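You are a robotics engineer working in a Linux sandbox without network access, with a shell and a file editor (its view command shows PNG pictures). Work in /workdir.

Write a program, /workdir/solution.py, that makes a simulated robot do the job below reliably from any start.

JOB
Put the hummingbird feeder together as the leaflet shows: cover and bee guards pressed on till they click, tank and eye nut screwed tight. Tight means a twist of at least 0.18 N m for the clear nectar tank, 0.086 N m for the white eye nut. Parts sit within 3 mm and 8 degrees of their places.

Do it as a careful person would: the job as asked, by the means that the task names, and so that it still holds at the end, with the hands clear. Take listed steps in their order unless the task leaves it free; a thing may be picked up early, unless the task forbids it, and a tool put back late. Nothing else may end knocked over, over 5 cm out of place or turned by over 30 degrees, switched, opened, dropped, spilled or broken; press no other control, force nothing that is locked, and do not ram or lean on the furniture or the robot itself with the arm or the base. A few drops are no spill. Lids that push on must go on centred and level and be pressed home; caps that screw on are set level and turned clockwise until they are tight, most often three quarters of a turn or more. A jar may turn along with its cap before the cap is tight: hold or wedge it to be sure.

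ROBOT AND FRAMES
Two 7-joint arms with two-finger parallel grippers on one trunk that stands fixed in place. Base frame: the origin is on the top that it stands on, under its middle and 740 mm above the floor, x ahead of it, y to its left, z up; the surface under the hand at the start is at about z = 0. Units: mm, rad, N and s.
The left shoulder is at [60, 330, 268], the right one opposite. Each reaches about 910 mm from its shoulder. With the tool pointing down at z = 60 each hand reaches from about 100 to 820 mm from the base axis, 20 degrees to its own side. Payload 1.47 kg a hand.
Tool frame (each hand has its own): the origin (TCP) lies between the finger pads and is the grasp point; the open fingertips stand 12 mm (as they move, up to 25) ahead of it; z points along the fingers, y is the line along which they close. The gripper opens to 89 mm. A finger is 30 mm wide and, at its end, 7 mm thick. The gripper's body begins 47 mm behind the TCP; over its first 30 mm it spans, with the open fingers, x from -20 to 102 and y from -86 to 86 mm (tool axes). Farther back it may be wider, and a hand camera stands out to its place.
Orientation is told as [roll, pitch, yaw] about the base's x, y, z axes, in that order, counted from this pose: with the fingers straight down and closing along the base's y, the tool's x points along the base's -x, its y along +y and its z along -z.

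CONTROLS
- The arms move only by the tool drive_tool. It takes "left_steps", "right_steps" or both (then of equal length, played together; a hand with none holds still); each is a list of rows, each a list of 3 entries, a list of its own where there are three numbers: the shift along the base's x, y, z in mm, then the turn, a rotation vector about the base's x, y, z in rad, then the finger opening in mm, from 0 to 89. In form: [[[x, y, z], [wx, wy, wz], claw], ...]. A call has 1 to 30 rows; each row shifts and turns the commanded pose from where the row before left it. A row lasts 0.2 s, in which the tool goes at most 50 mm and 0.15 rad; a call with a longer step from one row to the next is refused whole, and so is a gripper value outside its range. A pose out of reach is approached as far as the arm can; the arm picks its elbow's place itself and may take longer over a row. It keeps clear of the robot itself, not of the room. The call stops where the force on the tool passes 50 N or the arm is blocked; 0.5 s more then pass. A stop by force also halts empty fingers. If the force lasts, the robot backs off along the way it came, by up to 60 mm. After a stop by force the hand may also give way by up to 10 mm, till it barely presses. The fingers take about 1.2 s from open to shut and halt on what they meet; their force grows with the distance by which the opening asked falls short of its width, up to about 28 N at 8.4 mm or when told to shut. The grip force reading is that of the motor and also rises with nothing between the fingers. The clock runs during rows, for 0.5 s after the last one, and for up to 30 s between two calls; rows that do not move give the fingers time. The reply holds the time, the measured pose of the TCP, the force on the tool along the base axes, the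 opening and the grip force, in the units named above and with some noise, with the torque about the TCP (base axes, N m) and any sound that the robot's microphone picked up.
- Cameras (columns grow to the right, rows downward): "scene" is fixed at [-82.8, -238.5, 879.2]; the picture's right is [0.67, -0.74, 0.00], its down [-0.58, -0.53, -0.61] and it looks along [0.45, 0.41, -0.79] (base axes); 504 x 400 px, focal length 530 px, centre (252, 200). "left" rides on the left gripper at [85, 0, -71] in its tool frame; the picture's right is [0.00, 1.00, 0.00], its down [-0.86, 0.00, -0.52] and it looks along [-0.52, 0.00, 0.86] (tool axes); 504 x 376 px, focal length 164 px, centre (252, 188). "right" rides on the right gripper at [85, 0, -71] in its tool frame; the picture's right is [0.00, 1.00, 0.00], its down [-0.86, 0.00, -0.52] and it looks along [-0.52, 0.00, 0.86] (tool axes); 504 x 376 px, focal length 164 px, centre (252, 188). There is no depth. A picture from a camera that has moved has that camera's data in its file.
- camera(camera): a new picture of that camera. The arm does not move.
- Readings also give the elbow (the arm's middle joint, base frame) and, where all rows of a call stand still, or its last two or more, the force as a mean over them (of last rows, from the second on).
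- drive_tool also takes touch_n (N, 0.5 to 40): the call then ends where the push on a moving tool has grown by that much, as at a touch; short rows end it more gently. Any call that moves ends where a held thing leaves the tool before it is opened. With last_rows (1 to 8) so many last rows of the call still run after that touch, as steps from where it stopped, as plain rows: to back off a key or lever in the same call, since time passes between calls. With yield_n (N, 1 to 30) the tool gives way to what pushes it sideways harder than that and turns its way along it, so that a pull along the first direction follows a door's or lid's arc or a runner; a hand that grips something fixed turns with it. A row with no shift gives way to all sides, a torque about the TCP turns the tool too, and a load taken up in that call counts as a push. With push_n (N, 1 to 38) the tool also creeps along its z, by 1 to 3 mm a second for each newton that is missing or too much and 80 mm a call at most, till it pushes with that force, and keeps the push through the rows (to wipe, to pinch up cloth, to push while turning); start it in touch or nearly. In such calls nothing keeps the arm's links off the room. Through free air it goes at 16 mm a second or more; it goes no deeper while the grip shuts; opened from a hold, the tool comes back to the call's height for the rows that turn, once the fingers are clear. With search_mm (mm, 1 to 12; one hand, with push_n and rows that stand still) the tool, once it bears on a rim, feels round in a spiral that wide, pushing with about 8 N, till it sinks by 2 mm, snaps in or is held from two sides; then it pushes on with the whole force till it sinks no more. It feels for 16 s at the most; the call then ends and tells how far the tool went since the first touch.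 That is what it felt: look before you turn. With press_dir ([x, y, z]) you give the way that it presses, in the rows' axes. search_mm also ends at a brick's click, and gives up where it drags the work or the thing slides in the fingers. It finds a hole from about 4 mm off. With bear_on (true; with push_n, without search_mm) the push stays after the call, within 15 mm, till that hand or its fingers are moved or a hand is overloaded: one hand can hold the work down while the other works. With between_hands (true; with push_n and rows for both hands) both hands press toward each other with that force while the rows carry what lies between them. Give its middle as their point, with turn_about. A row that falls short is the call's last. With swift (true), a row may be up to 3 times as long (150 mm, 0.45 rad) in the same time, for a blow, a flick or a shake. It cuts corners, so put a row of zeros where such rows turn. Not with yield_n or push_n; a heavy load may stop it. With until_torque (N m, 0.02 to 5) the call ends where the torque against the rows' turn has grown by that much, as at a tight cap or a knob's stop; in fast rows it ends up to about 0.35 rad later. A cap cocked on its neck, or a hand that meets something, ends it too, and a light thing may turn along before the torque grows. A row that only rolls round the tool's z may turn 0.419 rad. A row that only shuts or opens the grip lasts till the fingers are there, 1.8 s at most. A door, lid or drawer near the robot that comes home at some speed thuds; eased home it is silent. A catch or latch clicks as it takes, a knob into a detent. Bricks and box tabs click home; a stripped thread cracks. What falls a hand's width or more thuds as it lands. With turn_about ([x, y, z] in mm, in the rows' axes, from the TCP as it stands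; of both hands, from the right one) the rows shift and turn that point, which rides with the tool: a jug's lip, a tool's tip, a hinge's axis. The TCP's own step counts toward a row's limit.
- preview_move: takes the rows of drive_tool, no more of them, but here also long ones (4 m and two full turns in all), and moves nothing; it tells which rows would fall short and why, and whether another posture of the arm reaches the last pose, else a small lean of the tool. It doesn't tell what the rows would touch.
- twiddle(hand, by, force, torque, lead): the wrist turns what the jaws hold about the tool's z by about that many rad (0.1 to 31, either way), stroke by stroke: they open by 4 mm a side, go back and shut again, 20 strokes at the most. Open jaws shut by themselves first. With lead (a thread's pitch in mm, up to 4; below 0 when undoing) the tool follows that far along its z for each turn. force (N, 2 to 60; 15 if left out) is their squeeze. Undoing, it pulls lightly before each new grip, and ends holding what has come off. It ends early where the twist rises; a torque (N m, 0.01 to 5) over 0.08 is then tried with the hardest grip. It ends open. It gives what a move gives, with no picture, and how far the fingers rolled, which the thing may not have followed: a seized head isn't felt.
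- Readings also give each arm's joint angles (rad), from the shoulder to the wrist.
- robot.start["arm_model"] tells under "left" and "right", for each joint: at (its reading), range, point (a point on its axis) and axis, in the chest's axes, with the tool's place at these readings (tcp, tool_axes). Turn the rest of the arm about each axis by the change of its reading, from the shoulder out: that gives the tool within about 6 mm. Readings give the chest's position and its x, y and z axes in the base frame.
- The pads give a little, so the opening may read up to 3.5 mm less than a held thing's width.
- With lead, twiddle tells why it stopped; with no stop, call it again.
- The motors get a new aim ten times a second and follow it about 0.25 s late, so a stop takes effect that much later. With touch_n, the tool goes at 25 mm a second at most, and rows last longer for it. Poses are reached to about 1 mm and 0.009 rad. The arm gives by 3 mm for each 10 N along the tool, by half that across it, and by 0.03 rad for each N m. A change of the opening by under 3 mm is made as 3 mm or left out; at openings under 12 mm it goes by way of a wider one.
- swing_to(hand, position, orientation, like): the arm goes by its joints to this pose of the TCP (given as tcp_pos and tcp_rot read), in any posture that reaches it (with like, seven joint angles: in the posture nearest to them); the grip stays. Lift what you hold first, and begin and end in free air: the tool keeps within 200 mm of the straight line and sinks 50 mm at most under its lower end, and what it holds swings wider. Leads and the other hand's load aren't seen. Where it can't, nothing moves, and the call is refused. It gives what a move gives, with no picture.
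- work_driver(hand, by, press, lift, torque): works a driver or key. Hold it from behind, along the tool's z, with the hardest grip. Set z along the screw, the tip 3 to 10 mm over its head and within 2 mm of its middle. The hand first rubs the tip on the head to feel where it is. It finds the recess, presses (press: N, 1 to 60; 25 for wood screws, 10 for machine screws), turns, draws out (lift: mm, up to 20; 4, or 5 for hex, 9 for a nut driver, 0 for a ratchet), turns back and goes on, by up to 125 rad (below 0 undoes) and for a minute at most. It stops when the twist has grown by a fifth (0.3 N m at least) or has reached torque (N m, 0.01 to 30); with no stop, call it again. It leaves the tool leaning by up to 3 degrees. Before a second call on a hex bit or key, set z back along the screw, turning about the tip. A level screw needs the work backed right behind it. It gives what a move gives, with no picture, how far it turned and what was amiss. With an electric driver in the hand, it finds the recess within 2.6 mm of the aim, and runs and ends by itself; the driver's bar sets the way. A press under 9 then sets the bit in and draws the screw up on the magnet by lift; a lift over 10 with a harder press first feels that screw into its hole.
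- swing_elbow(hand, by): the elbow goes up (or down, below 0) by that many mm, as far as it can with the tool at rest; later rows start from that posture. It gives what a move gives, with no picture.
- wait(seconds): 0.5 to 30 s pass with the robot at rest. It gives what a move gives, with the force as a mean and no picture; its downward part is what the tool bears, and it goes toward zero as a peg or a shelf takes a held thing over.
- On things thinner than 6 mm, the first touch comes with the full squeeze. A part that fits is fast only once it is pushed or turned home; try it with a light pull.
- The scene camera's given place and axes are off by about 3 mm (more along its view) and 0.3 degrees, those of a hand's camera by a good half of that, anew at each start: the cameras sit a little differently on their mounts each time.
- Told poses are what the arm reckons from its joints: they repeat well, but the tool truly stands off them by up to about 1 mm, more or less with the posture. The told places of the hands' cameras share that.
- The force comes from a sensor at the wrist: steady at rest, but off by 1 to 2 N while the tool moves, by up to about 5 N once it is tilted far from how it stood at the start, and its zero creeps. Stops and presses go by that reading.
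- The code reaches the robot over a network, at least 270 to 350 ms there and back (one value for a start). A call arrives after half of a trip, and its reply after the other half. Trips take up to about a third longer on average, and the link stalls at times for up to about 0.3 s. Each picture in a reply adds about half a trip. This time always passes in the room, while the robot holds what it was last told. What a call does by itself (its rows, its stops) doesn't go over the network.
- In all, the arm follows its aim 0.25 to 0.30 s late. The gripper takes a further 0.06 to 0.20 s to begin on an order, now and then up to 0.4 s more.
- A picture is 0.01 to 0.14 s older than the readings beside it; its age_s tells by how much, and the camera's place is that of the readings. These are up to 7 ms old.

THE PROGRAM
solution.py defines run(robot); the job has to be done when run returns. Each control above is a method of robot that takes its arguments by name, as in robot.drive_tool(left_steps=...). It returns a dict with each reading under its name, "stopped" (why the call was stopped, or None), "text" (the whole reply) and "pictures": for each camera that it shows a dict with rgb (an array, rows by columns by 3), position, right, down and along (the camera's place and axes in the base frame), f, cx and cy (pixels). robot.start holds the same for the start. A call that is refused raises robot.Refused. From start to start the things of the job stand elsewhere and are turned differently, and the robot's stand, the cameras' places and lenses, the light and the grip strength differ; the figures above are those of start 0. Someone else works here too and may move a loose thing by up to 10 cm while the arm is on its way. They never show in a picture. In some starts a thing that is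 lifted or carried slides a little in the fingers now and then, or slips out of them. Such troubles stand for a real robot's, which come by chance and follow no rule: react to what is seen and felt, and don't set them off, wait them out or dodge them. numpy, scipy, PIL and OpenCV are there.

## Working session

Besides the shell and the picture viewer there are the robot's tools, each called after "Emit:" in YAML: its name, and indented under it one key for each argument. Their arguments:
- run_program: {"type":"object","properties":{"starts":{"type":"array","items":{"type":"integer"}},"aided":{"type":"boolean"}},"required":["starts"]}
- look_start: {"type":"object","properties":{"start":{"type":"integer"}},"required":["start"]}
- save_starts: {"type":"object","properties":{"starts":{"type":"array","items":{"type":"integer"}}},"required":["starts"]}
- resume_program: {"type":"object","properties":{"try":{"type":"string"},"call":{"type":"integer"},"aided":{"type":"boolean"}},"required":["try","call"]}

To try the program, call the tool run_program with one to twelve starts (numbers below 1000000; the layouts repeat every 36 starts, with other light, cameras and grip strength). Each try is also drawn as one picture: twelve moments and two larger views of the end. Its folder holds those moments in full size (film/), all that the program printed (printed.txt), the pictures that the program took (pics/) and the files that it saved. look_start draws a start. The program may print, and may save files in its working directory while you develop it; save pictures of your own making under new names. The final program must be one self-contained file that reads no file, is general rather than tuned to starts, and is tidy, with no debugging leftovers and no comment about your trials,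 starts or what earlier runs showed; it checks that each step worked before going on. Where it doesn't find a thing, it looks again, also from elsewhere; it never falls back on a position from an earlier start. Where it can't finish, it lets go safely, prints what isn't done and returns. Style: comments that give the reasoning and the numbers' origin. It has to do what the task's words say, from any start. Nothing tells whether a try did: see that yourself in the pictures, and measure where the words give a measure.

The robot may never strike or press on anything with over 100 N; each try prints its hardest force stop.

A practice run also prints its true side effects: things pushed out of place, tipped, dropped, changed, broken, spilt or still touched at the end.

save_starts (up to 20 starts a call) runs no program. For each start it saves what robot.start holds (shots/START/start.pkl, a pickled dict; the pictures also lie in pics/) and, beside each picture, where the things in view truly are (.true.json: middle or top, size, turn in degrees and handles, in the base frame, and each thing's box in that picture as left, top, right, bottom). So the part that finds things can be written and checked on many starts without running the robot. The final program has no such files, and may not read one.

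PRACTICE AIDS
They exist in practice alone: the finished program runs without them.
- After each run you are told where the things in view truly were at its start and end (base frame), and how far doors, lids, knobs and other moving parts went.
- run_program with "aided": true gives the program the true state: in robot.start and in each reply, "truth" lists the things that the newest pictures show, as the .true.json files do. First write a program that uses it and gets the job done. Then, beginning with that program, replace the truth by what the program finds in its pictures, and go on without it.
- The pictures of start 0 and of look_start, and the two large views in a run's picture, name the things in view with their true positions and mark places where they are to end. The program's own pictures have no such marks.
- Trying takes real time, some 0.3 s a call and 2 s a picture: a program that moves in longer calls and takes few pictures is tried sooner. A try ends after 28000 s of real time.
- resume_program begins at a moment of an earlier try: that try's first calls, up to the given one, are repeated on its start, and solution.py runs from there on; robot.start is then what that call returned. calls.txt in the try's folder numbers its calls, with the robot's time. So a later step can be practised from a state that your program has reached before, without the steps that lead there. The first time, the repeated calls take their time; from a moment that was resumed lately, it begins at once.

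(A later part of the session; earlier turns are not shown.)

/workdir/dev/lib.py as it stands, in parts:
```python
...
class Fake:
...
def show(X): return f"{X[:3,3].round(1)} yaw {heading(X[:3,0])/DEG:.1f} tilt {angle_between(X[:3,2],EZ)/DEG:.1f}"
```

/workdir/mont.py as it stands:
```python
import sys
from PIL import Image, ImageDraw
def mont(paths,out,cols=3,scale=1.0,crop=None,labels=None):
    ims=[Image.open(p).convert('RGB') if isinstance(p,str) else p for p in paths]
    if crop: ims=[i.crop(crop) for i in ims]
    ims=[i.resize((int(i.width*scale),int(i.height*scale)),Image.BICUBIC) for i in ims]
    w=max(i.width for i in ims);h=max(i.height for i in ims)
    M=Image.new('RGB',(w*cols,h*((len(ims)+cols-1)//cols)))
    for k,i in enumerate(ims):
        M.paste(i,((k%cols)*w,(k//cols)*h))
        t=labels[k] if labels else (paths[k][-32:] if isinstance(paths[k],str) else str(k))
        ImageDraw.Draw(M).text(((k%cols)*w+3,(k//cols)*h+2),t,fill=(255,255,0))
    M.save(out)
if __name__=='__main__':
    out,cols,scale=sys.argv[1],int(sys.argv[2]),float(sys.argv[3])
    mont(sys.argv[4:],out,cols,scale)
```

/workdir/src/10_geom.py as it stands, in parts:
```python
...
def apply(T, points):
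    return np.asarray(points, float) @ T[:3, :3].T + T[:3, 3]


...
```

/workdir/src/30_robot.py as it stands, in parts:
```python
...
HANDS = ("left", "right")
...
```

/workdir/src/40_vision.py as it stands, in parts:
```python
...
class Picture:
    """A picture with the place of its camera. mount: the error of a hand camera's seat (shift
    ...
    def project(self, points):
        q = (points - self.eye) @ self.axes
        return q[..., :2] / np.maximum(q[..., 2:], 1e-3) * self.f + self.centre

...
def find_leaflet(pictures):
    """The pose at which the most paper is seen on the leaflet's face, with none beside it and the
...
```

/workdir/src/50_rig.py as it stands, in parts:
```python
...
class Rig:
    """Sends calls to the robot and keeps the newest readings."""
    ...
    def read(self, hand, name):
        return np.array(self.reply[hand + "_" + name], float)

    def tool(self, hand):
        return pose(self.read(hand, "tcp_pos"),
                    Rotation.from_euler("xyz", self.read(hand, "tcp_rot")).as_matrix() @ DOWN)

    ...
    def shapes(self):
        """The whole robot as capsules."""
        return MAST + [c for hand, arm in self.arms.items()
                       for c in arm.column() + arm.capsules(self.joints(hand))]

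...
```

```bash
cd /workdir && cat dev/lib.py dev/log.py dev/s1.py dev/x0.py dev/x4.py dev/x5.py; ls runs; cat runs/017_start14/printed.txt | head -50
```

```text
import pickle,time,sys,json,glob,os
for f in sorted(glob.glob('/workdir/src/*.py')): exec(compile(open(f).read(),f,'exec'))
np.set_printoptions(precision=2,suppress=True,linewidth=170)
sys.path.insert(0,'/workdir')
class Fake:
    class Refused(Exception): pass
    def __init__(s,n=0): s.start=pickle.load(open(f'/workdir/shots/{n}/start.pkl','rb'))
def show(X): return f"{X[:3,3].round(1)} yaw {heading(X[:3,0])/DEG:.1f} tilt {angle_between(X[:3,2],EZ)/DEG:.1f}"


import time, pickle
np.set_printoptions(precision=2,suppress=True,linewidth=170)
def swivel(arm,q):
    e,w,T=arm.frames(q); d=unit(w-arm.shoulder); up=unit(EZ-d*d[2]); v=e-arm.shoulder; v=v-d*(v@d)
    return math.atan2(v@np.cross(d,up),v@up)
LOG=open('log.txt','w'); NC=[0]
_call=Rig.call
def call(self,control,**k):
    t=time.time(); r=_call(self,control,**k); NC[0]+=1
    hs=[h for h in HANDS if h+'_steps' in k or k.get('hand')==h or k.get('camera')==h] or HANDS
    for h in hs:
        extra=[l.replace('the force on the tool changed by as much as was asked','touch').split('; the commanded')[0] for l in r['text'].split('\n') if not any(w in l for w in('tcp_','contact_force','ft_torque','opening:','finger_force','joint angles','_elbow','chest','clock','mean force','joints allow'))]
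        opts={a:b for a,b in k.items() if not a.endswith('_steps') and a not in('hand','camera')}
        if control in('camera','preview_move'): print(NC[0],control,h,extra,f'{time.time()-t:.1f}',file=LOG)
        else: print(NC[0],control,h,len(k.get(h+'_steps',[])),opts,'p',r[h+'_tcp_pos'],'r',r[h+'_tcp_rot'],'F',r[h+'_contact_force'],'T',r[h+'_ft_torque'],'op',r[h+'_opening'],r[h+'_finger_force'],'q',np.array(r[h+'_joint angles']),'sw',round(swivel(self.arms[h],r[h+'_joint angles'])/DEG),extra,f't{r["clock"]} {time.time()-t:.1f}',file=LOG)
    LOG.flush(); return r
Rig.call=call
def show(X): return f"{X[:3,3].round(1)} yaw {heading(X[:3,0])/DEG:.1f} tilt {angle_between(X[:3,2],EZ)/DEG:.1f}"
def run(robot):
    m=Mover(robot); rig=m.rig
    pics=[Picture(robot.start['pictures'][h],rig.shapes(),rig.tool(h),89,rig.mounts[h]) for h in HANDS]+[Picture(robot.start['pictures']['scene'],rig.shapes())]
    m.leaflet=find_leaflet(pics); m.get_ready(); out=[]; truth={}
    for h in HANDS:
        arm=rig.arms[h]
        for az,r,roll in ((55,400,0),(55,430,-2.0),(5,520,-2.4),(0,440,0),(-50,480,0),(-50,480,2.2)):
            T=arm.pose_at(arm.side*az*DEG,r,300,arm.side*roll)
            for z in (300,HIGH):
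                T[2,3]=z
                if m.room().allows(h,T,89):
                    try: m.travel(h,T)
                    except Trouble as e: print(e); continue
                    p=rig.picture(h); out.append(dict(shot=rig.reply['pictures'][h],shapes=p.robot_shapes,tool=p.tool,hand=h))
                    for t in rig.reply.get('truth') or []: truth[(t['name'],tuple(t['centre']))]=t
                    break
            else: print('skip',h,az,r,roll)
    pickle.dump(dict(views=out,truth=list(truth.values()),leaflet=m.leaflet),open('survey.pkl','wb')); print(len(out),len(truth))


import pickle, time
np.set_printoptions(precision=2,suppress=True,linewidth=170)
START0=pickle.load(open('/workdir/shots/0/start.pkl','rb'))
def mkrig(robot,mount=(0.41,1.79,1.47,0,0,0)):
    robot.start.setdefault('arm_model',START0['arm_model'])
    g=Rig(robot); g.mounts['left'][:]=mount; return g
def rep(g,h,tag):
    r=g.reply; extra=[l for l in r['text'].split('\n') if not any(k in l for k in('tcp_','contact_force','ft_torque','opening','finger_force','joint','elbow','chest','clock','right_mean','left_mean'))]
    print(tag,'p',r[h+'_tcp_pos'],'r',r[h+'_tcp_rot'],'F',r[h+'_contact_force'],'T',r[h+'_ft_torque'],'op',r[h+'_opening'],r[h+'_finger_force'],[e[:260] for e in extra])
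def show(X): return f"{X[:3,3].round(2)} yaw {heading(X[:3,0])/DEG:.1f} tilt {angle_between(X[:3,2],EZ)/DEG:.1f}"
NV=[0]
def overlay(pics,items,name,half=40):
    tiles=[]
    for p in pics:
        kind,X=items[0]; c=p.project(apply(X,kind.middle)); d=norm(apply(X,kind.middle)-p.eye); hp=max(kind.radius*1.5,25)/d*p.f*1.2; s=150/hp
        M=np.array([[s,0,150-s*c[0]],[0,s,150-s*c[1]]]); im=cv2.warpAffine(p.rgb,M,(300,300),flags=cv2.INTER_CUBIC); im=(np.clip(im/255,0,1)**.7*255).astype(np.uint8)
        for kind,X in items:
            _,uv,_,o=model_edges(kind,X,p,[],kind.creases)
            for (u,v),oo in zip(uv*s+M[:,2],o):
                if 0<=u<299 and 0<=v<299: im[int(v+.5),int(u+.5)]=(0,255,255) if oo else (255,0,255)
        tiles.append(im)
    NV[0]+=1; cv2.imwrite(f'ov{NV[0]:02d}_{name}.png',np.concatenate(tiles,1)[...,::-1])
def look(g,h,kind,X,yaw,z=110,spread=(20,20,2,.5,.5,.5),name=''):
    m=apply(X,kind.middle); pics=[]
    for back in (85,10):
        T=pose([m[0],m[1],z],down(yaw)); T=T@pose((-back,0,0)); over(g,h,T,z); pics.append(g.picture(h))
    t=time.time(); Y,f=fit(kind,X,pics,spread); print('look',kind.name,show(Y),round(f,2),round(time.time()-t,2)); overlay(pics,[(kind,Y)],name or kind.name.replace(' ','_')); return Y
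def grasp_pose(site,y,z,width,depth,u=0):
    y,z=unit(y),unit(z); R=np.c_[np.cross(y,z),y,z]
    return pose(np.array(site,float)-R@np.array([u,0,tip_z(width)-depth]),R)
def pick(g,h,X,G,pre,z=120):
    T=X@G; g.asked[h]=pre; A=T@pose((0,0,-25)); g.drive(h,[pose([A[0,3],A[1,3],z],A[:3,:3])]); g.settle_at(h,A); g.drive(h,[T],mm=10); T=g.tool(h); g.fingers(h,0); rep(g,h,'grip'); G=inv(X)@g.tool(h)
    T=g.tool(h); g.drive(h,[shifted(T,EZ*(z-T[2,3]))]); return G
def inhand(g,h,kind,G,name=''):
    p=g.picture(h); X=p.tool@inv(G); Y,f=fit(kind,X,[p],(2,.5,1,.03,.08,.05),(3,2,1.5),p.tool[:3,:3]); d=p.tool[:3,:3].T@(apply(Y,kind.middle)-apply(X,kind.middle)); print('inhand',kind.name,d,p.tool[:3,:3].T@rotvec(Y@inv(X))/DEG,round(f,2)); overlay([p],[(kind,Y)],'held_'+kind.name.replace(' ','_')); return inv(Y)@p.tool
def swivel(arm,q):
    e,w,T=arm.frames(q); d=unit(w-arm.shoulder); up=unit(EZ-d*d[2]); v=e-arm.shoulder; v=v-d*(v@d)
    return math.atan2(v@np.cross(d,up),v@up)
LOG=open('log.txt','w'); NC=[0]
_call=Rig.call
def call(self,control,**k):
    t=time.time(); r=_call(self,control,**k); NC[0]+=1
    hs=[h for h in HANDS if h+'_steps' in k or k.get('hand')==h or k.get('camera')==h] or HANDS
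    for h in hs:
        extra=[l for l in r['text'].split('\n') if not any(w in l for w in('tcp_','contact_force','ft_torque','opening:','finger_force','joint angles','_elbow','chest','clock','mean force','joints allow'))]
        opts={a:b for a,b in k.items() if not a.endswith('_steps') and a not in('hand','camera')}
        if control in('camera','preview_move'): print(NC[0],control,h,extra,f'{time.time()-t:.1f}',file=LOG)
        else: print(NC[0],control,h,len(k.get(h+'_steps',[])),opts,'p',r[h+'_tcp_pos'],'r',r[h+'_tcp_rot'],'F',r[h+'_contact_force'],'T',r[h+'_ft_torque'],'op',r[h+'_opening'],r[h+'_finger_force'],'q',np.array(r[h+'_joint angles']),'sw',round(swivel(self.arms[h],r[h+'_joint angles'])/DEG),extra,f't{r["clock"]} {time.time()-t:.1f}',file=LOG)
    LOG.flush(); return r
Rig.call=call
def rpy(T): return Rotation.from_matrix(T[:3,:3]@DOWN).as_euler('xyz').tolist()
def upright(g,h,T):
    Q,E,W=g.arms[h].postures(T); c=[abs(swivel(g.arms[h],q))+0.3*abs(q[2]) for q in Q]; return Q[int(np.argmin(c))]
def swing(g,h,T): return g.call('swing_to',hand=h,position=T[:3,3].tolist(),orientation=rpy(T),like=upright(g,h,T).tolist())

def over(g,h,T,z):
    a=g.tool(h); sh=g.arms[h].shoulder; az0=heading(a[:3,3]-sh); az1=heading(T[:3,3]-sh)
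    def yw(T): return heading((rot(align(T[:3,2],-EZ))@T[:3,:3])[:,0])
    y0=az0+wrap(yw(a)-az0); y1=az1+wrap(yw(T)-az1); t0,t1=align(-EZ,a[:3,2]),align(-EZ,T[:3,2])
    P=[shifted(a,EZ*(z-a[2,3]))] if z>a[2,3]+2 else []
    g.drive(h,P+[pose(np.r_[(a[:2,3]*(1-t)+T[:2,3]*t),z],rot(t0*(1-t)+t1*t)@down(y0*(1-t)+y1*t+PI)) for t in (.33,.66,1)])
def q7(g,h,T): return abs(wrap(heading(T[:3,0])-heading(T[:3,3]-g.arms[h].shoulder)))
def put(g,h,T,up,off=(0,0),push=(),touch=3,z=120,rel=None,search=True):
    over(g,h,T,z); T=shifted(T,np.r_[off,0]); g.settle_at(h,shifted(T,EZ*up)); print('goal',T[:3,3]); rep(g,h,'above')
    g.drive(h,[shifted(T,-EZ*3)],mm=1.5,touch_n=touch); rep(g,h,'down')
    for f in push:
        n=len(g.sounds); g.stand(h,5,push_n=f); rep(g,h,f'push {f}')
        if len(g.sounds)>n: break
    if rel: g.fingers(h,rel); rep(g,h,'open'); g.drive(h,[shifted(g.tool(h),EZ*60)])
def run(robot):
    g=mkrig(robot); h='left'; g.asked[h]=0
    for k in range(3):
        g.fingers(h,64); z=g.tool(h)[2,3]
        g.play(h,[[[0,0,8],[0,0,0],64]]+[[[0,0,0],[0,0,0.4],64]]*12+[[[0,0,-6 if k==0 else -8],[0,0,0],64]]); g.fingers(h,0); rep(g,h,'regrip')
        for i in range(6):
            s=g.play(h,[[[0,0,0],[0,0,-0.1],0]]*8,push_n=8,until_torque=0.1); rep(g,h,'turn')
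            if s: break
        if s: break
    print('NC',NC)
    for i in range(10):
        s=g.play(h,[[[0,0,0],[0,0,-0.02],0]]*3,push_n=15); rep(g,h,'tighten')
        if g.read(h,'ft_torque')[2]>0.33: break
    g.fingers(h,70); rep(g,h,'open'); g.drive(h,[shifted(g.tool(h),EZ*100)])
    C=pose((467,267,16),rot(EZ*29*DEG)); C=look(g,h,BOWL,C,2.0,260,(3,3,1,.005,.005,.1))
    look(g,h,TANK,C@pose((0,0,14)),2.0,260,(3,3,3,.02,.02,.01))
def run(robot):
    g=mkrig(robot); h='left'; print(robot.start.get('truth'))
    K=pose((471.2,266,28),rot(EZ*0))
    for kind,xy,site,depth,pre,seat,up,off in ((HAT,(375,494),24,5,40,108,53,0),(MOAT,(497,514),16,5,60,138,36,1.0)):
        X=kind.lying(kind.lies[0],0,xy); over(g,h,pose((xy[0],xy[1],280),down(2)),280); X=look(g,h,kind,X,2.0,130,(20,20,1,.01,.01,.01))
        w=kind.grips[0][2]
        G=min((grasp_pose((0,0,site),s*a,-EZ,w,depth) for c,a,w in kind.grips for s in (1,-1)),key=lambda G:abs(q7(g,h,X@G)-1))
        over(g,h,X@G,130); G=pick(g,h,X,G,pre,270); G2=inhand(g,h,kind,G)
        S=K@pose((0,0,seat)); S=pose(S[:3,3],rot(EZ*(1.0-heading(G[:3,0]))))
        over(g,h,S@G@pose((-60,0,0)),270); p1=g.picture(h); over(g,h,S@G,270); p2=g.picture(h)
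        put(g,h,S@G,up,(0,off),(),z=270); p3=g.picture(h)
        if g.tool(h)[2,3]>(S@G)[2,3]+10:
            g.stand(h,3,push_n=8,search_mm=3); rep(g,h,'search'); T=g.tool(h); g.drive(h,[shifted(T,EZ*((S@G)[2,3]-T[2,3]-3))],mm=2,touch_n=3); rep(g,h,'down')
        print('part z',(g.tool(h)@inv(G))[:3,3])
        g.fingers(h,pre); g.drive(h,[shifted(g.tool(h),EZ*90)])
        look(g,h,kind,S,2.0,290,(3,3,3,.1,.1,.01),'placed')
    sc=Picture(START0['pictures']['scene'],[]); near=sc.on_plane(np.array([138,220.]),10); print(near)
    over(g,h,pose((300,380,290),down(-2)),290); pics=[]
    for d in ((0,0,0),(0,-60,0)):
        g.drive(h,[pose(np.array([300,380,110])+d,down(0.5))]); pics.append(g.picture(h))
    t=time.time(); R=match(NUT,guesses_for(NUT,near),near,25,[(p,p.open_view()) for p in pics]); print(time.time()-t,[(round(s,2),show(X)) for s,X in R[:4]])
    X,f=fit(NUT,R[0][1],pics,(5,5,2,.1,.1,.3)); print(show(X),X[:3,2],f); overlay(pics,[(NUT,X)],'nut'); pickle.dump(X,open('nut.pkl','wb'))
002_start1
004_start0
005_start0
006_start3
007_start0
008_start0
009_start0
010_start0
011_start0
012_start0
013_start0
014_start0
015_start0
016_start0
017_start10
017_start14
017_start18
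skip left 55 400 0
skip left 55 430 -2.0
skip left 5 520 -2.4
skip left 0 440 0
there is no free way for the right hand
there is no free way for the right hand
skip right -50 480 0
there is no free way for the right hand
there is no free way for the right hand
skip right -50 480 2.2
6 16
```

```bash
cd /workdir && cut -c1-260 runs/017_start14/log.txt | head -40; ls runs/017_start14 runs/017_start14/*/ shots/14 shots/14/pics; cat shots/14/pics/*scene*.true.json | head -c 1500
```

```text
1 drive_tool left 2 {} p [462.5, 7.1, 350.4] r [0.0, 0.0, 0.0] F [-0.4, -0.1, -0.4] T [0.02, -0.05, 0.0] op 88.7 0.0 q [ 0.44  0.14  0.26  1.52 -0.04  1.48 -2.44] sw -3 [] t2.1 1.3
2 drive_tool left 5 {} p [463.0, 6.9, 350.4] r [0.0, 0.0, 0.667] F [0.4, -0.4, 0.2] T [0.04, 0.03, 0.01] op 88.7 0.0 q [ 0.47  0.14  0.23  1.52 -0.03  1.48 -1.77] sw -2 [] t4.0 1.1
3 drive_tool right 3 {} p [435.0, -398.2, 350.0] r [-0.002, -0.005, 0.0] F [0.1, -0.2, -1.2] T [0.02, 0.01, -0.01] op 88.7 0.1 q [-1.07 -0.46  0.69  2.02  0.29  1.49  2.69] sw -25 [] t5.5 0.9
4 drive_tool right 9 {} p [435.5, -397.0, 349.5] r [0.002, 0.004, 1.166] F [0.1, 0.7, -0.6] T [-0.07, 0.02, 0.0] op 88.7 0.0 q [-0.85 -0.39  0.54  2.01  0.2   1.47  1.61] sw -17 [] t8.1 1.7
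5 preview_move right ['every row is in reach'] 0.2
6 drive_tool right 13 {} p [270.7, -693.9, 350.1] r [-0.002, -0.003, 2.089] F [0.0, 0.7, -0.3] T [-0.09, -0.01, -0.01] op 88.7 0.1 q [-0.98 -0.19 -0.06  1.9  -0.01  1.44  0.02] sw 1 [] t12.7 2.2
7 preview_move left ['every row is in reach'] 0.4
8 drive_tool left 12 {} p [367.7, -37.4, 299.9] r [0.0, -0.003, 2.274] F [0.0, 0.0, -0.1] T [0.0, 0.0, 0.0] op 88.7 0.1 q [ 0.59  0.    0.28  1.83 -0.    1.31  0.01] sw 0 [] t16.3 1.7
9 camera left ['taken'] 0.5
10 preview_move left ['every row is in reach'] 0.3
11 drive_tool left 16 {} p [369.5, -37.1, 300.0] r [-0.004, 0.002, -1.813] F [-0.1, 0.2, 0.3] T [-0.03, -0.01, 0.01] op 88.7 0.0 q [ 0.58  0.01  0.29  1.83 -0.    1.31  2.2 ] sw 0 [] t21.2 2.4
12 camera left ['taken'] 1.4
13 drive_tool right 2 {} p [288.8, -657.6, 300.1] r [0.002, 0.002, 2.18] F [0.1, 0.4, -0.4] T [-0.05, 0.01, 0.01] op 88.7 0.0 q [-0.93 -0.27 -0.02  2.11 -0.01  1.3   0.01] sw 0 [] t24.1 1.4
14 camera right ['taken'] 0.6
15 preview_move right ['every row is in reach'] 0.5
16 drive_tool right 15 {} p [306.7, -682.2, 301.1] r [0.002, -0.003, -2.098] F [-0.5, 0.0, -0.3] T [-0.01, -0.06, -0.01] op 88.7 0.0 q [-0.75 -0.17 -0.19  2.01 -0.04  1.29 -1.97] sw 2 [] t29.1 2.0
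17 camera right ['taken'] 0.7
18 preview_move right ['every row is in reach'] 0.5
19 drive_tool right 16 {} p [577.6, -375.0, 299.3] r [-0.004, 0.0, -0.834] F [-0.3, 0.1, -0.4] T [0.0, -0.08, 0.0] op 88.7 0.0 q [-0.27  0.14  0.2   1.66 -0.03  1.34 -2.37] sw 2 [] t34.4 2.2
20 camera right ['taken'] 0.6
21 preview_move right ['every row is in reach'] 0.6
22 drive_tool right 17 {} p [499.4, -329.7, 299.4] r [0.005, 0.005, -3.138] F [0.0, -0.1, -0.1] T [0.05, -0.02, 0.0] op 88.7 0.1 q [-0.22 -0.14  0.21  1.99  0.03  1.29 -0.02] sw -2 [] t40.0 2.2
23 camera right ['taken'] 0.6
24 preview_move right ['right hand would fall short: row 5, 6 (row 5: the arm would meet the other arm; short by 47.0 mm and 0.105 rad; no clear posture reaches the last pose from here; it does with the tool turned by [-0.052, 0.524, 0.0] rad about the base ax
25 preview_move right ['right hand would fall short: row 5, 6, 7 (row 5: the arm would meet the other arm; short by 46.0 mm and 0.105 rad; no clear posture reaches the last pose from here; it does with the tool turned by [-0.052, 0.524, 0.0] rad about the base
26 preview_move right ['right hand would fall short: row 5, 6, 7 (row 5: the arm would meet the other arm; short by 47.0 mm and 0.105 rad; no clear posture reaches the last pose from here; it does with the tool turned by [-0.052, 0.524, 0.0] rad about the base
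27 preview_move right ['right hand would fall short: row 5, 6, 7 (row 5: the arm would meet the other arm; short by 46.0 mm and 0.105 rad; no clear posture reaches the last pose from here; it does with the tool turned by [-0.052, 0.524, 0.0] rad about the base
28 preview_move right ['right hand would fall short: row 6, 7, 8, 9 (row 6: the arm would meet the other arm; short by 62.0 mm and 0.14 rad; no clear posture reaches the last pose from here; it does with the tool turned by [-0.052, 0.524, 0.0] rad about the ba
29 preview_move right ['right hand would fall short: row 6, 7, 8, 9 (row 6: the arm would meet the other arm; short by 60.0 mm and 0.14 rad; no clear posture reaches the last pose from here; it does with the tool turned by [-0.052, 0.524, 0.0] rad about the ba
30 preview_move right ['right hand would fall short: row 5, 6 (row 5: the arm would meet the other arm; short by 47.0 mm and 0.105 rad; no clear posture reaches the last pose from here; it does with the tool turned by [-0.052, 0.524, 0.0] rad about the base ax
31 preview_move right ['right hand would fall short: row 5, 6, 7 (row 5: the arm would meet the other arm; short by 50.0 mm and 0.105 rad; no clear posture reaches the last pose from here; it does with the tool turned by [-0.052, 0.524, 0.0] rad about the base
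32 preview_move right ['right hand would fall short: row 5, 6, 7 (row 5: the arm would meet the other arm; short by 51.0 mm and 0.122 rad; no clear posture reaches the last pose from here; it does with the tool turned by [-0.052, 0.524, 0.0] rad about the base
33 preview_move right ['right hand would fall short: row 6, 7, 8 (row 6: the arm would meet the other arm; short by 62.0 mm and 0.14 rad; no clear posture reaches the last pose from here; it does with the tool turned by [-0.052, 0.524, 0.0] rad about the base 
34 preview_move right ['right hand would fall short: row 6, 7, 8, 9 (row 6: the arm would meet the other arm; short by 60.0 mm and 0.14 rad; no clear posture reaches the last pose from here; it does with the tool turned by [-0.052, 0.524, 0.0] rad about the ba
35 preview_move right ['right hand would fall short: row 5, 6 (row 5: the arm would meet the other arm; short by 64.0 mm and 0.209 rad; no clear posture reaches the last pose from here; it does with the tool turned by [-0.122, 0.506, 0.0] rad about the base ax
36 preview_move right ['right hand would fall short: row 5, 6, 7 (row 5: the arm would meet the other arm; short by 63.0 mm and 0.209 rad; no clear posture reaches the last pose from here; it does with the tool turned by [-0.122, 0.506, 0.0] rad about the base
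37 preview_move right ['right hand would fall short: row 5, 6, 7 (row 5: the arm would meet the other arm; short by 61.0 mm and 0.209 rad; no clear posture reaches the last pose from here; it does with the tool turned by [-0.122, 0.506, 0.0] rad about the base
38 preview_move right ['right hand would fall short: row 5, 6, 7 (row 5: the arm would meet the other arm; short by 56.0 mm and 0.192 rad; no clear posture reaches the last pose from here; it does with the tool turned by [-0.122, 0.506, 0.0] rad about the base
39 preview_move right ['right hand would fall short: row 6, 7, 8, 9 (row 6: the arm would meet the other arm; short by 56.0 mm and 0.192 rad; no clear posture reaches the last pose from here; it does with the tool turned by [-0.122, 0.506, 0.0] rad about the b
40 preview_move right ['right hand would fall short: row 6, 7, 8, 9 (row 6: the arm would meet the other arm; short by 56.0 mm and 0.192 rad; no clear posture reaches the last pose from here; it does with the tool turned by [-0.122, 0.506, 0.0] rad about the b
runs/017_start14:
calls.txt
film
film.png
log.txt
pics
printed.txt
solution.py
survey.pkl

runs/017_start14/film/:
00_0s.png
01_5s.png
02_5s.png
03_13s.png
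04_21s.png
05_29s.png
06_29s.png
07_34s.png
08_40s.png
09_45s.png
10_45s.png
11_50s.png

runs/017_start14/pics/:
000_left.json
000_left.png
000_right.json
000_right.png
000_scene.json
000_scene.png
011_left.json
011_left.png
015_left.json
015_left.png
017_right.json
017_right.png
021_right.json
021_right.png
025_right.json
025_right.png
029_right.json
029_right.png

shots/14:
pics
start.pkl

shots/14/pics:
000_left.json
000_left.png
000_left.true.json
000_right.json
000_right.png
000_right.true.json
000_scene.json
000_scene.png
000_scene.true.json
{"time_s": 0.0, "things": [{"name": "feeder basin", "centre": [444.0, -225.0, 12.0], "size": [124.0, 124.0, 24.0], "yaw": 56.0, "tilt": 0, "foot_top_z": [0.0, 24.0], "box": [225, 191, 273, 225]}, {"name": "green perch", "centre": [568.0, -345.0, 8.0], "size": [42.0, 40.0, 26.0], "yaw": -61.0, "tilt": 21, "foot_top_z": [-12.0, 27.0], "box": [284, 234, 300, 253]}, {"name": "white feeder flower", "centre": [707.0, -288.0, 6.0], "size": [32.0, 33.0, 11.0], "yaw": 125.0, "tilt": 0, "foot_top_z": [0.0, 11.0], "box": [344, 232, 358, 242]}, {"name": "green perch", "centre": [777.0, -456.0, 8.0], "size": [42.0, 40.0, 26.0], "yaw": 16.0, "tilt": 21, "foot_top_z": [-12.0, 27.0], "box": [369, 281, 391, 298]}, {"name": "white feeder flower", "centre": [591.0, -213.0, 6.0], "size": [32.0, 33.0, 11.0], "yaw": 127.0, "tilt": 0, "foot_top_z": [0.0, 11.0], "box": [300, 209, 313, 218]}, {"name": "green perch", "centre": [639.0, -391.0, 8.0], "size": [42.0, 40.0, 26.0], "yaw": 31.0, "tilt": 21, "foot_top_z": [-12.0, 27.0], "box": [309, 254, 329, 267]}, {"name": "white feeder flower", "centre": [660.0, -472.0, 6.0], "size": [32.0, 33.0, 11.0], "yaw": -89.0, "tilt": 0, "foot_top_z": [0.0, 11.0], "box": [315, 280, 331, 292]}, {"name": "green perch",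 "centre": [322.0, -376.0, 8.0], "size": [42.0, 40.0, 26.0], "yaw": -151.0, "tilt": 21, "foot_top_z": [-12.0, 27.0], "box": [176, 230, 195, 248]}, {"name": "white feeder flower", "centre": [405.0, -514.0, 6.0], "size": [32.0, 33.0, 11.0], "yaw": 41.0, "t
```

```bash
cd /workdir && python3 - <<'E'
exec(open('dev/lib.py').read())
d=pickle.load(open('runs/017_start14/survey.pkl','rb'))
print(show(d['leaflet']))
for t in d['truth']: print(t['name'],t['centre'],t['yaw'],t['tilt'])
E
python3 mont.py v/a.png 3 1 runs/017_start14/pics/000_*.png runs/017_start14/pics/011_left.png runs/017_start14/pics/015_left.png runs/017_start14/pics/029_right.png
```

```text
[ 653.7 -131.3    0.4] yaw 48.0 tilt 0.1
feeder basin [444.0, -225.0, 12.0] 56.0 0
green perch [568.0, -345.0, 8.0] -61.0 21
white feeder flower [707.0, -288.0, 6.0] 125.0 0
green perch [777.0, -456.0, 8.0] 16.0 21
white feeder flower [591.0, -213.0, 6.0] 127.0 0
green perch [639.0, -391.0, 8.0] 31.0 21
white feeder flower [660.0, -472.0, 6.0] -89.0 0
green perch [322.0, -376.0, 8.0] -151.0 21
white feeder flower [405.0, -514.0, 6.0] 41.0 0
red rain hat [360.0, 13.0, 15.0] -122.0 0
green ant moat [120.0, 136.0, 11.0] 38.0 0
feeder cover [138.0, -103.0, 16.0] 111.0 0
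yellow bee guard [828.0, -416.0, 8.0] 99.0 0
yellow bee guard [535.0, -389.0, 8.0] -151.0 0
yellow bee guard [530.0, -102.0, 8.0] 172.0 0
yellow bee guard [481.0, -612.0, 8.0] 6.0 0
```

View /workdir/v/a.png

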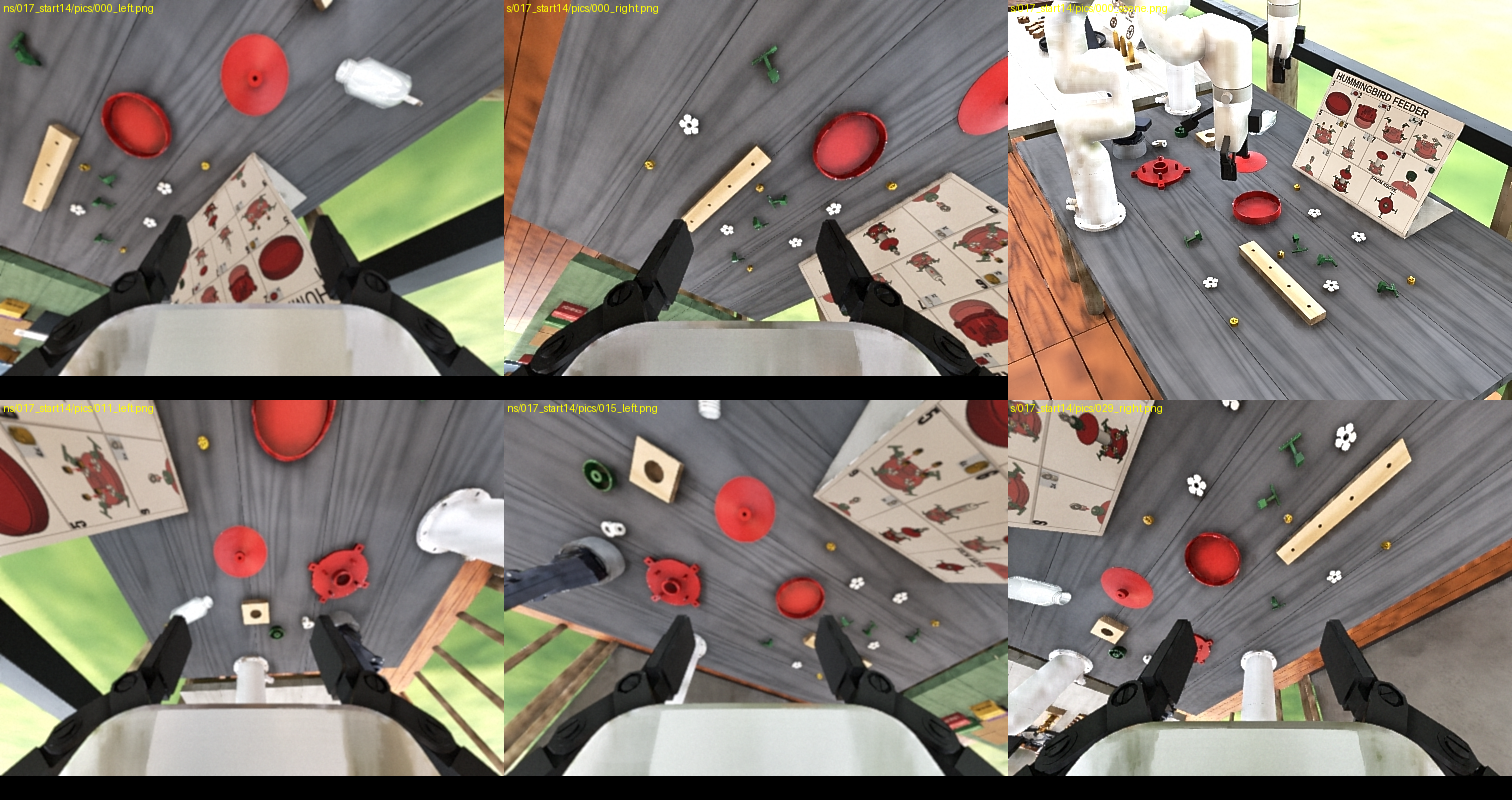

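```bash
cd /workdir && python3 mont.py v/a.png 3 1 runs/017_start14/film/00_0s.png runs/017_start10/film/00_0s.png runs/017_start18/film/00_0s.png shots/10/pics/000_scene.png shots/0/pics/000_scene.png shots/5/pics/000_scene.png; python3 -c "
from PIL import Image; print(Image.open('/workdir/runs/017_start14/film/00_0s.png').size)"
```

```text
(640, 400)
```

View /workdir/v/a.png

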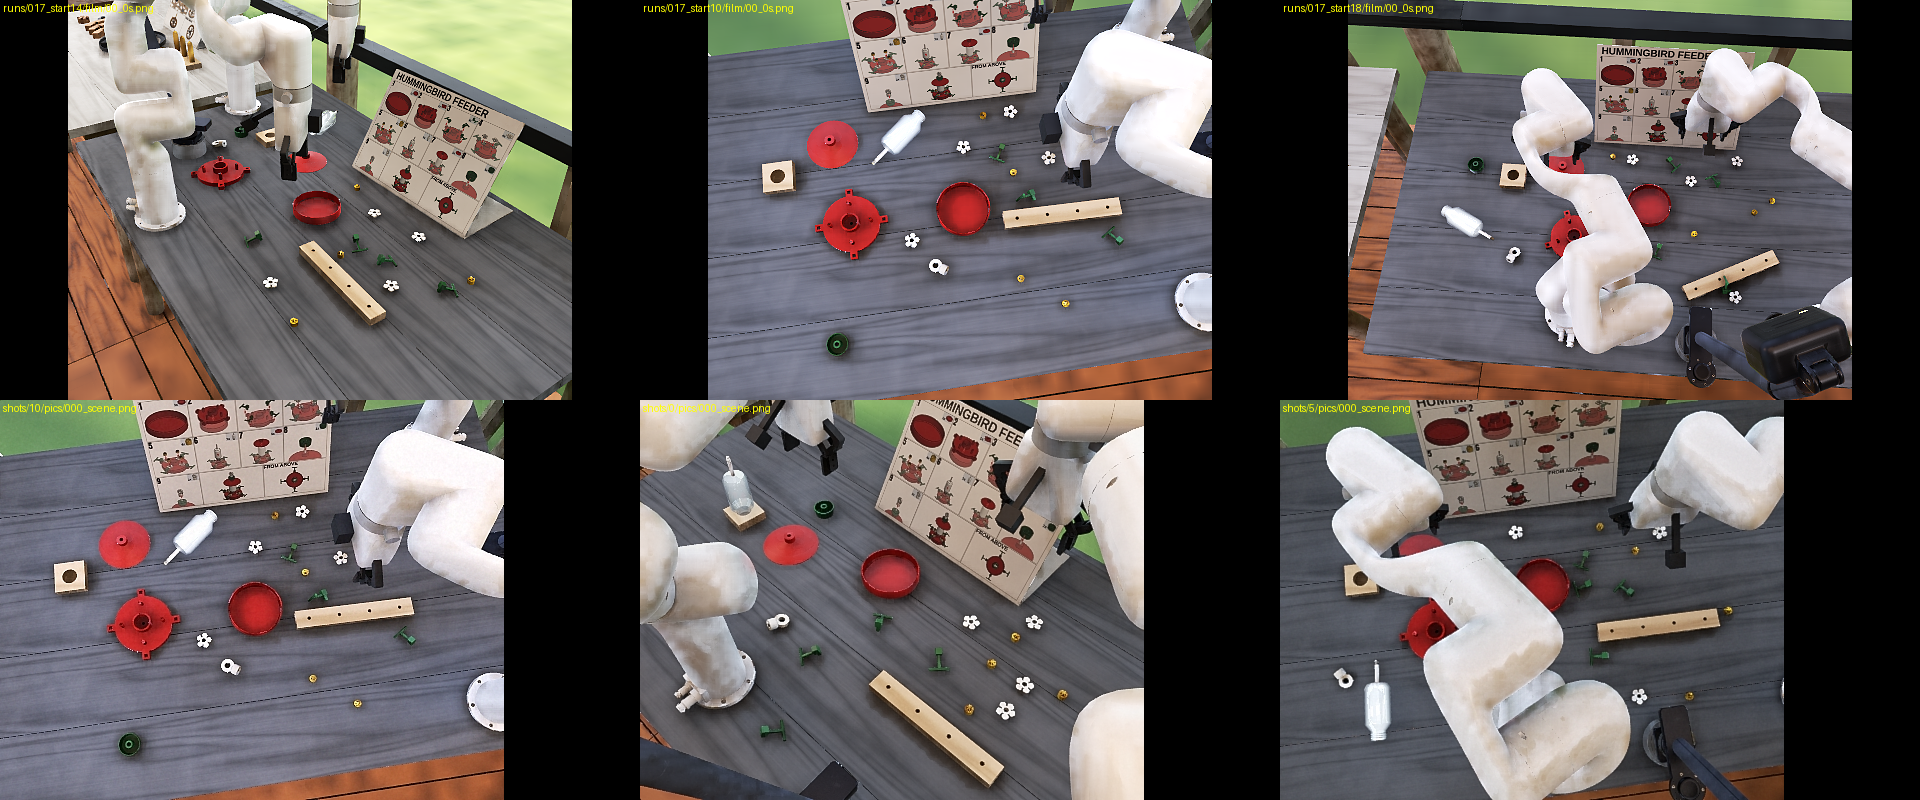

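```bash
cd /workdir && cat > dev/t5.py <<'E'
exec(open('dev/lib.py').read())
tiles=[]
for n in (14,18,0,5,3,7,12,22):
    F=Fake(n); rig=Rig(F)
    pics=[Picture(F.start['pictures'][h],rig.shapes(),rig.tool(h),89,rig.mounts[h]) for h in HANDS]+[Picture(F.start['pictures']['scene'],rig.shapes())]
    L=find_leaflet(pics)
    for p in (pics[2],pics[0]):
        im=p.rgb.astype(np.uint8).copy()
        for (x,z),c in (((260,260),(255,0,0)),((340,260),(255,0,0)),((260,220),(0,0,255)),((215,0),(255,0,255))):
            P=apply(L,np.array([(x,y,z) for y in np.arange(-1000,1000,15.)])); ok=(P-p.eye)@p.axes[:,2]>10
            for u,v in p.project(P[ok]):
                if abs(u)<1e4 and abs(v)<1e4: cv2.circle(im,(int(u),int(v)),1,c,-1)
        tiles.append(cv2.copyMakeBorder(im,0,400-im.shape[0],0,0,cv2.BORDER_CONSTANT))
cv2.imwrite('v/a.png',np.concatenate([np.concatenate(tiles[i:i+4],1) for i in range(0,16,4)],0)[...,::-1])
E
python3 dev/t5.py
```

```text
(no output)
```

View /workdir/v/a.png

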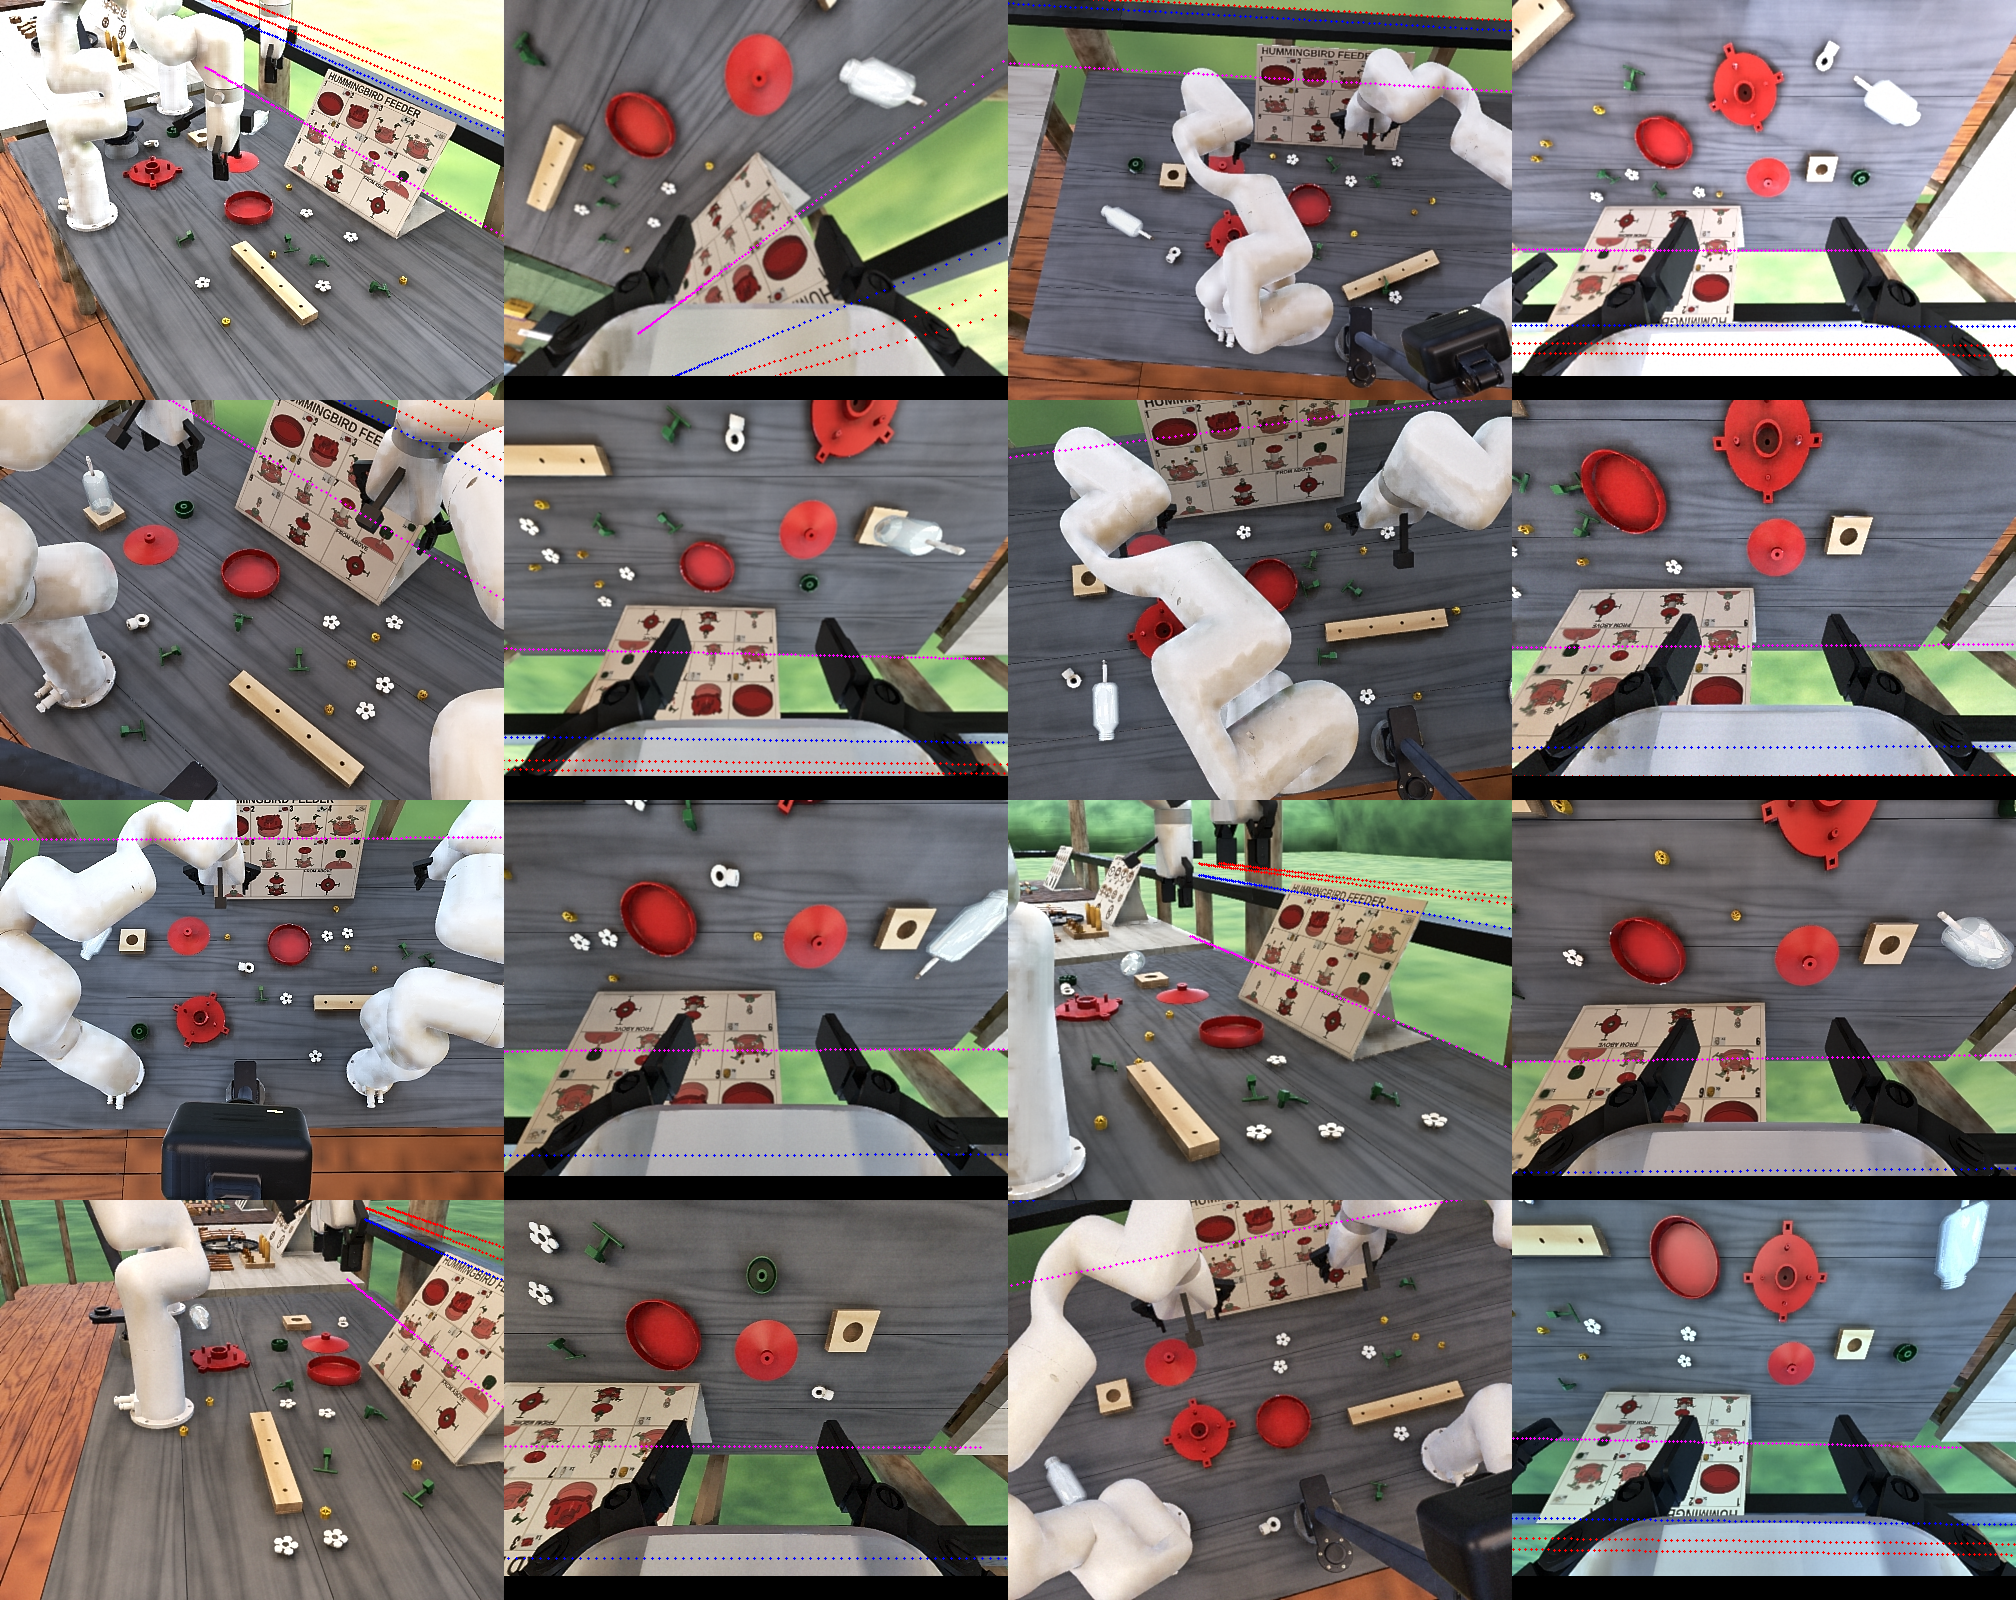

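```bash
cd /workdir && python3 mont.py v/a.png 2 1.6 shots/7/pics/000_scene.png shots/12/pics/000_scene.png
```

```text
(no output)
```

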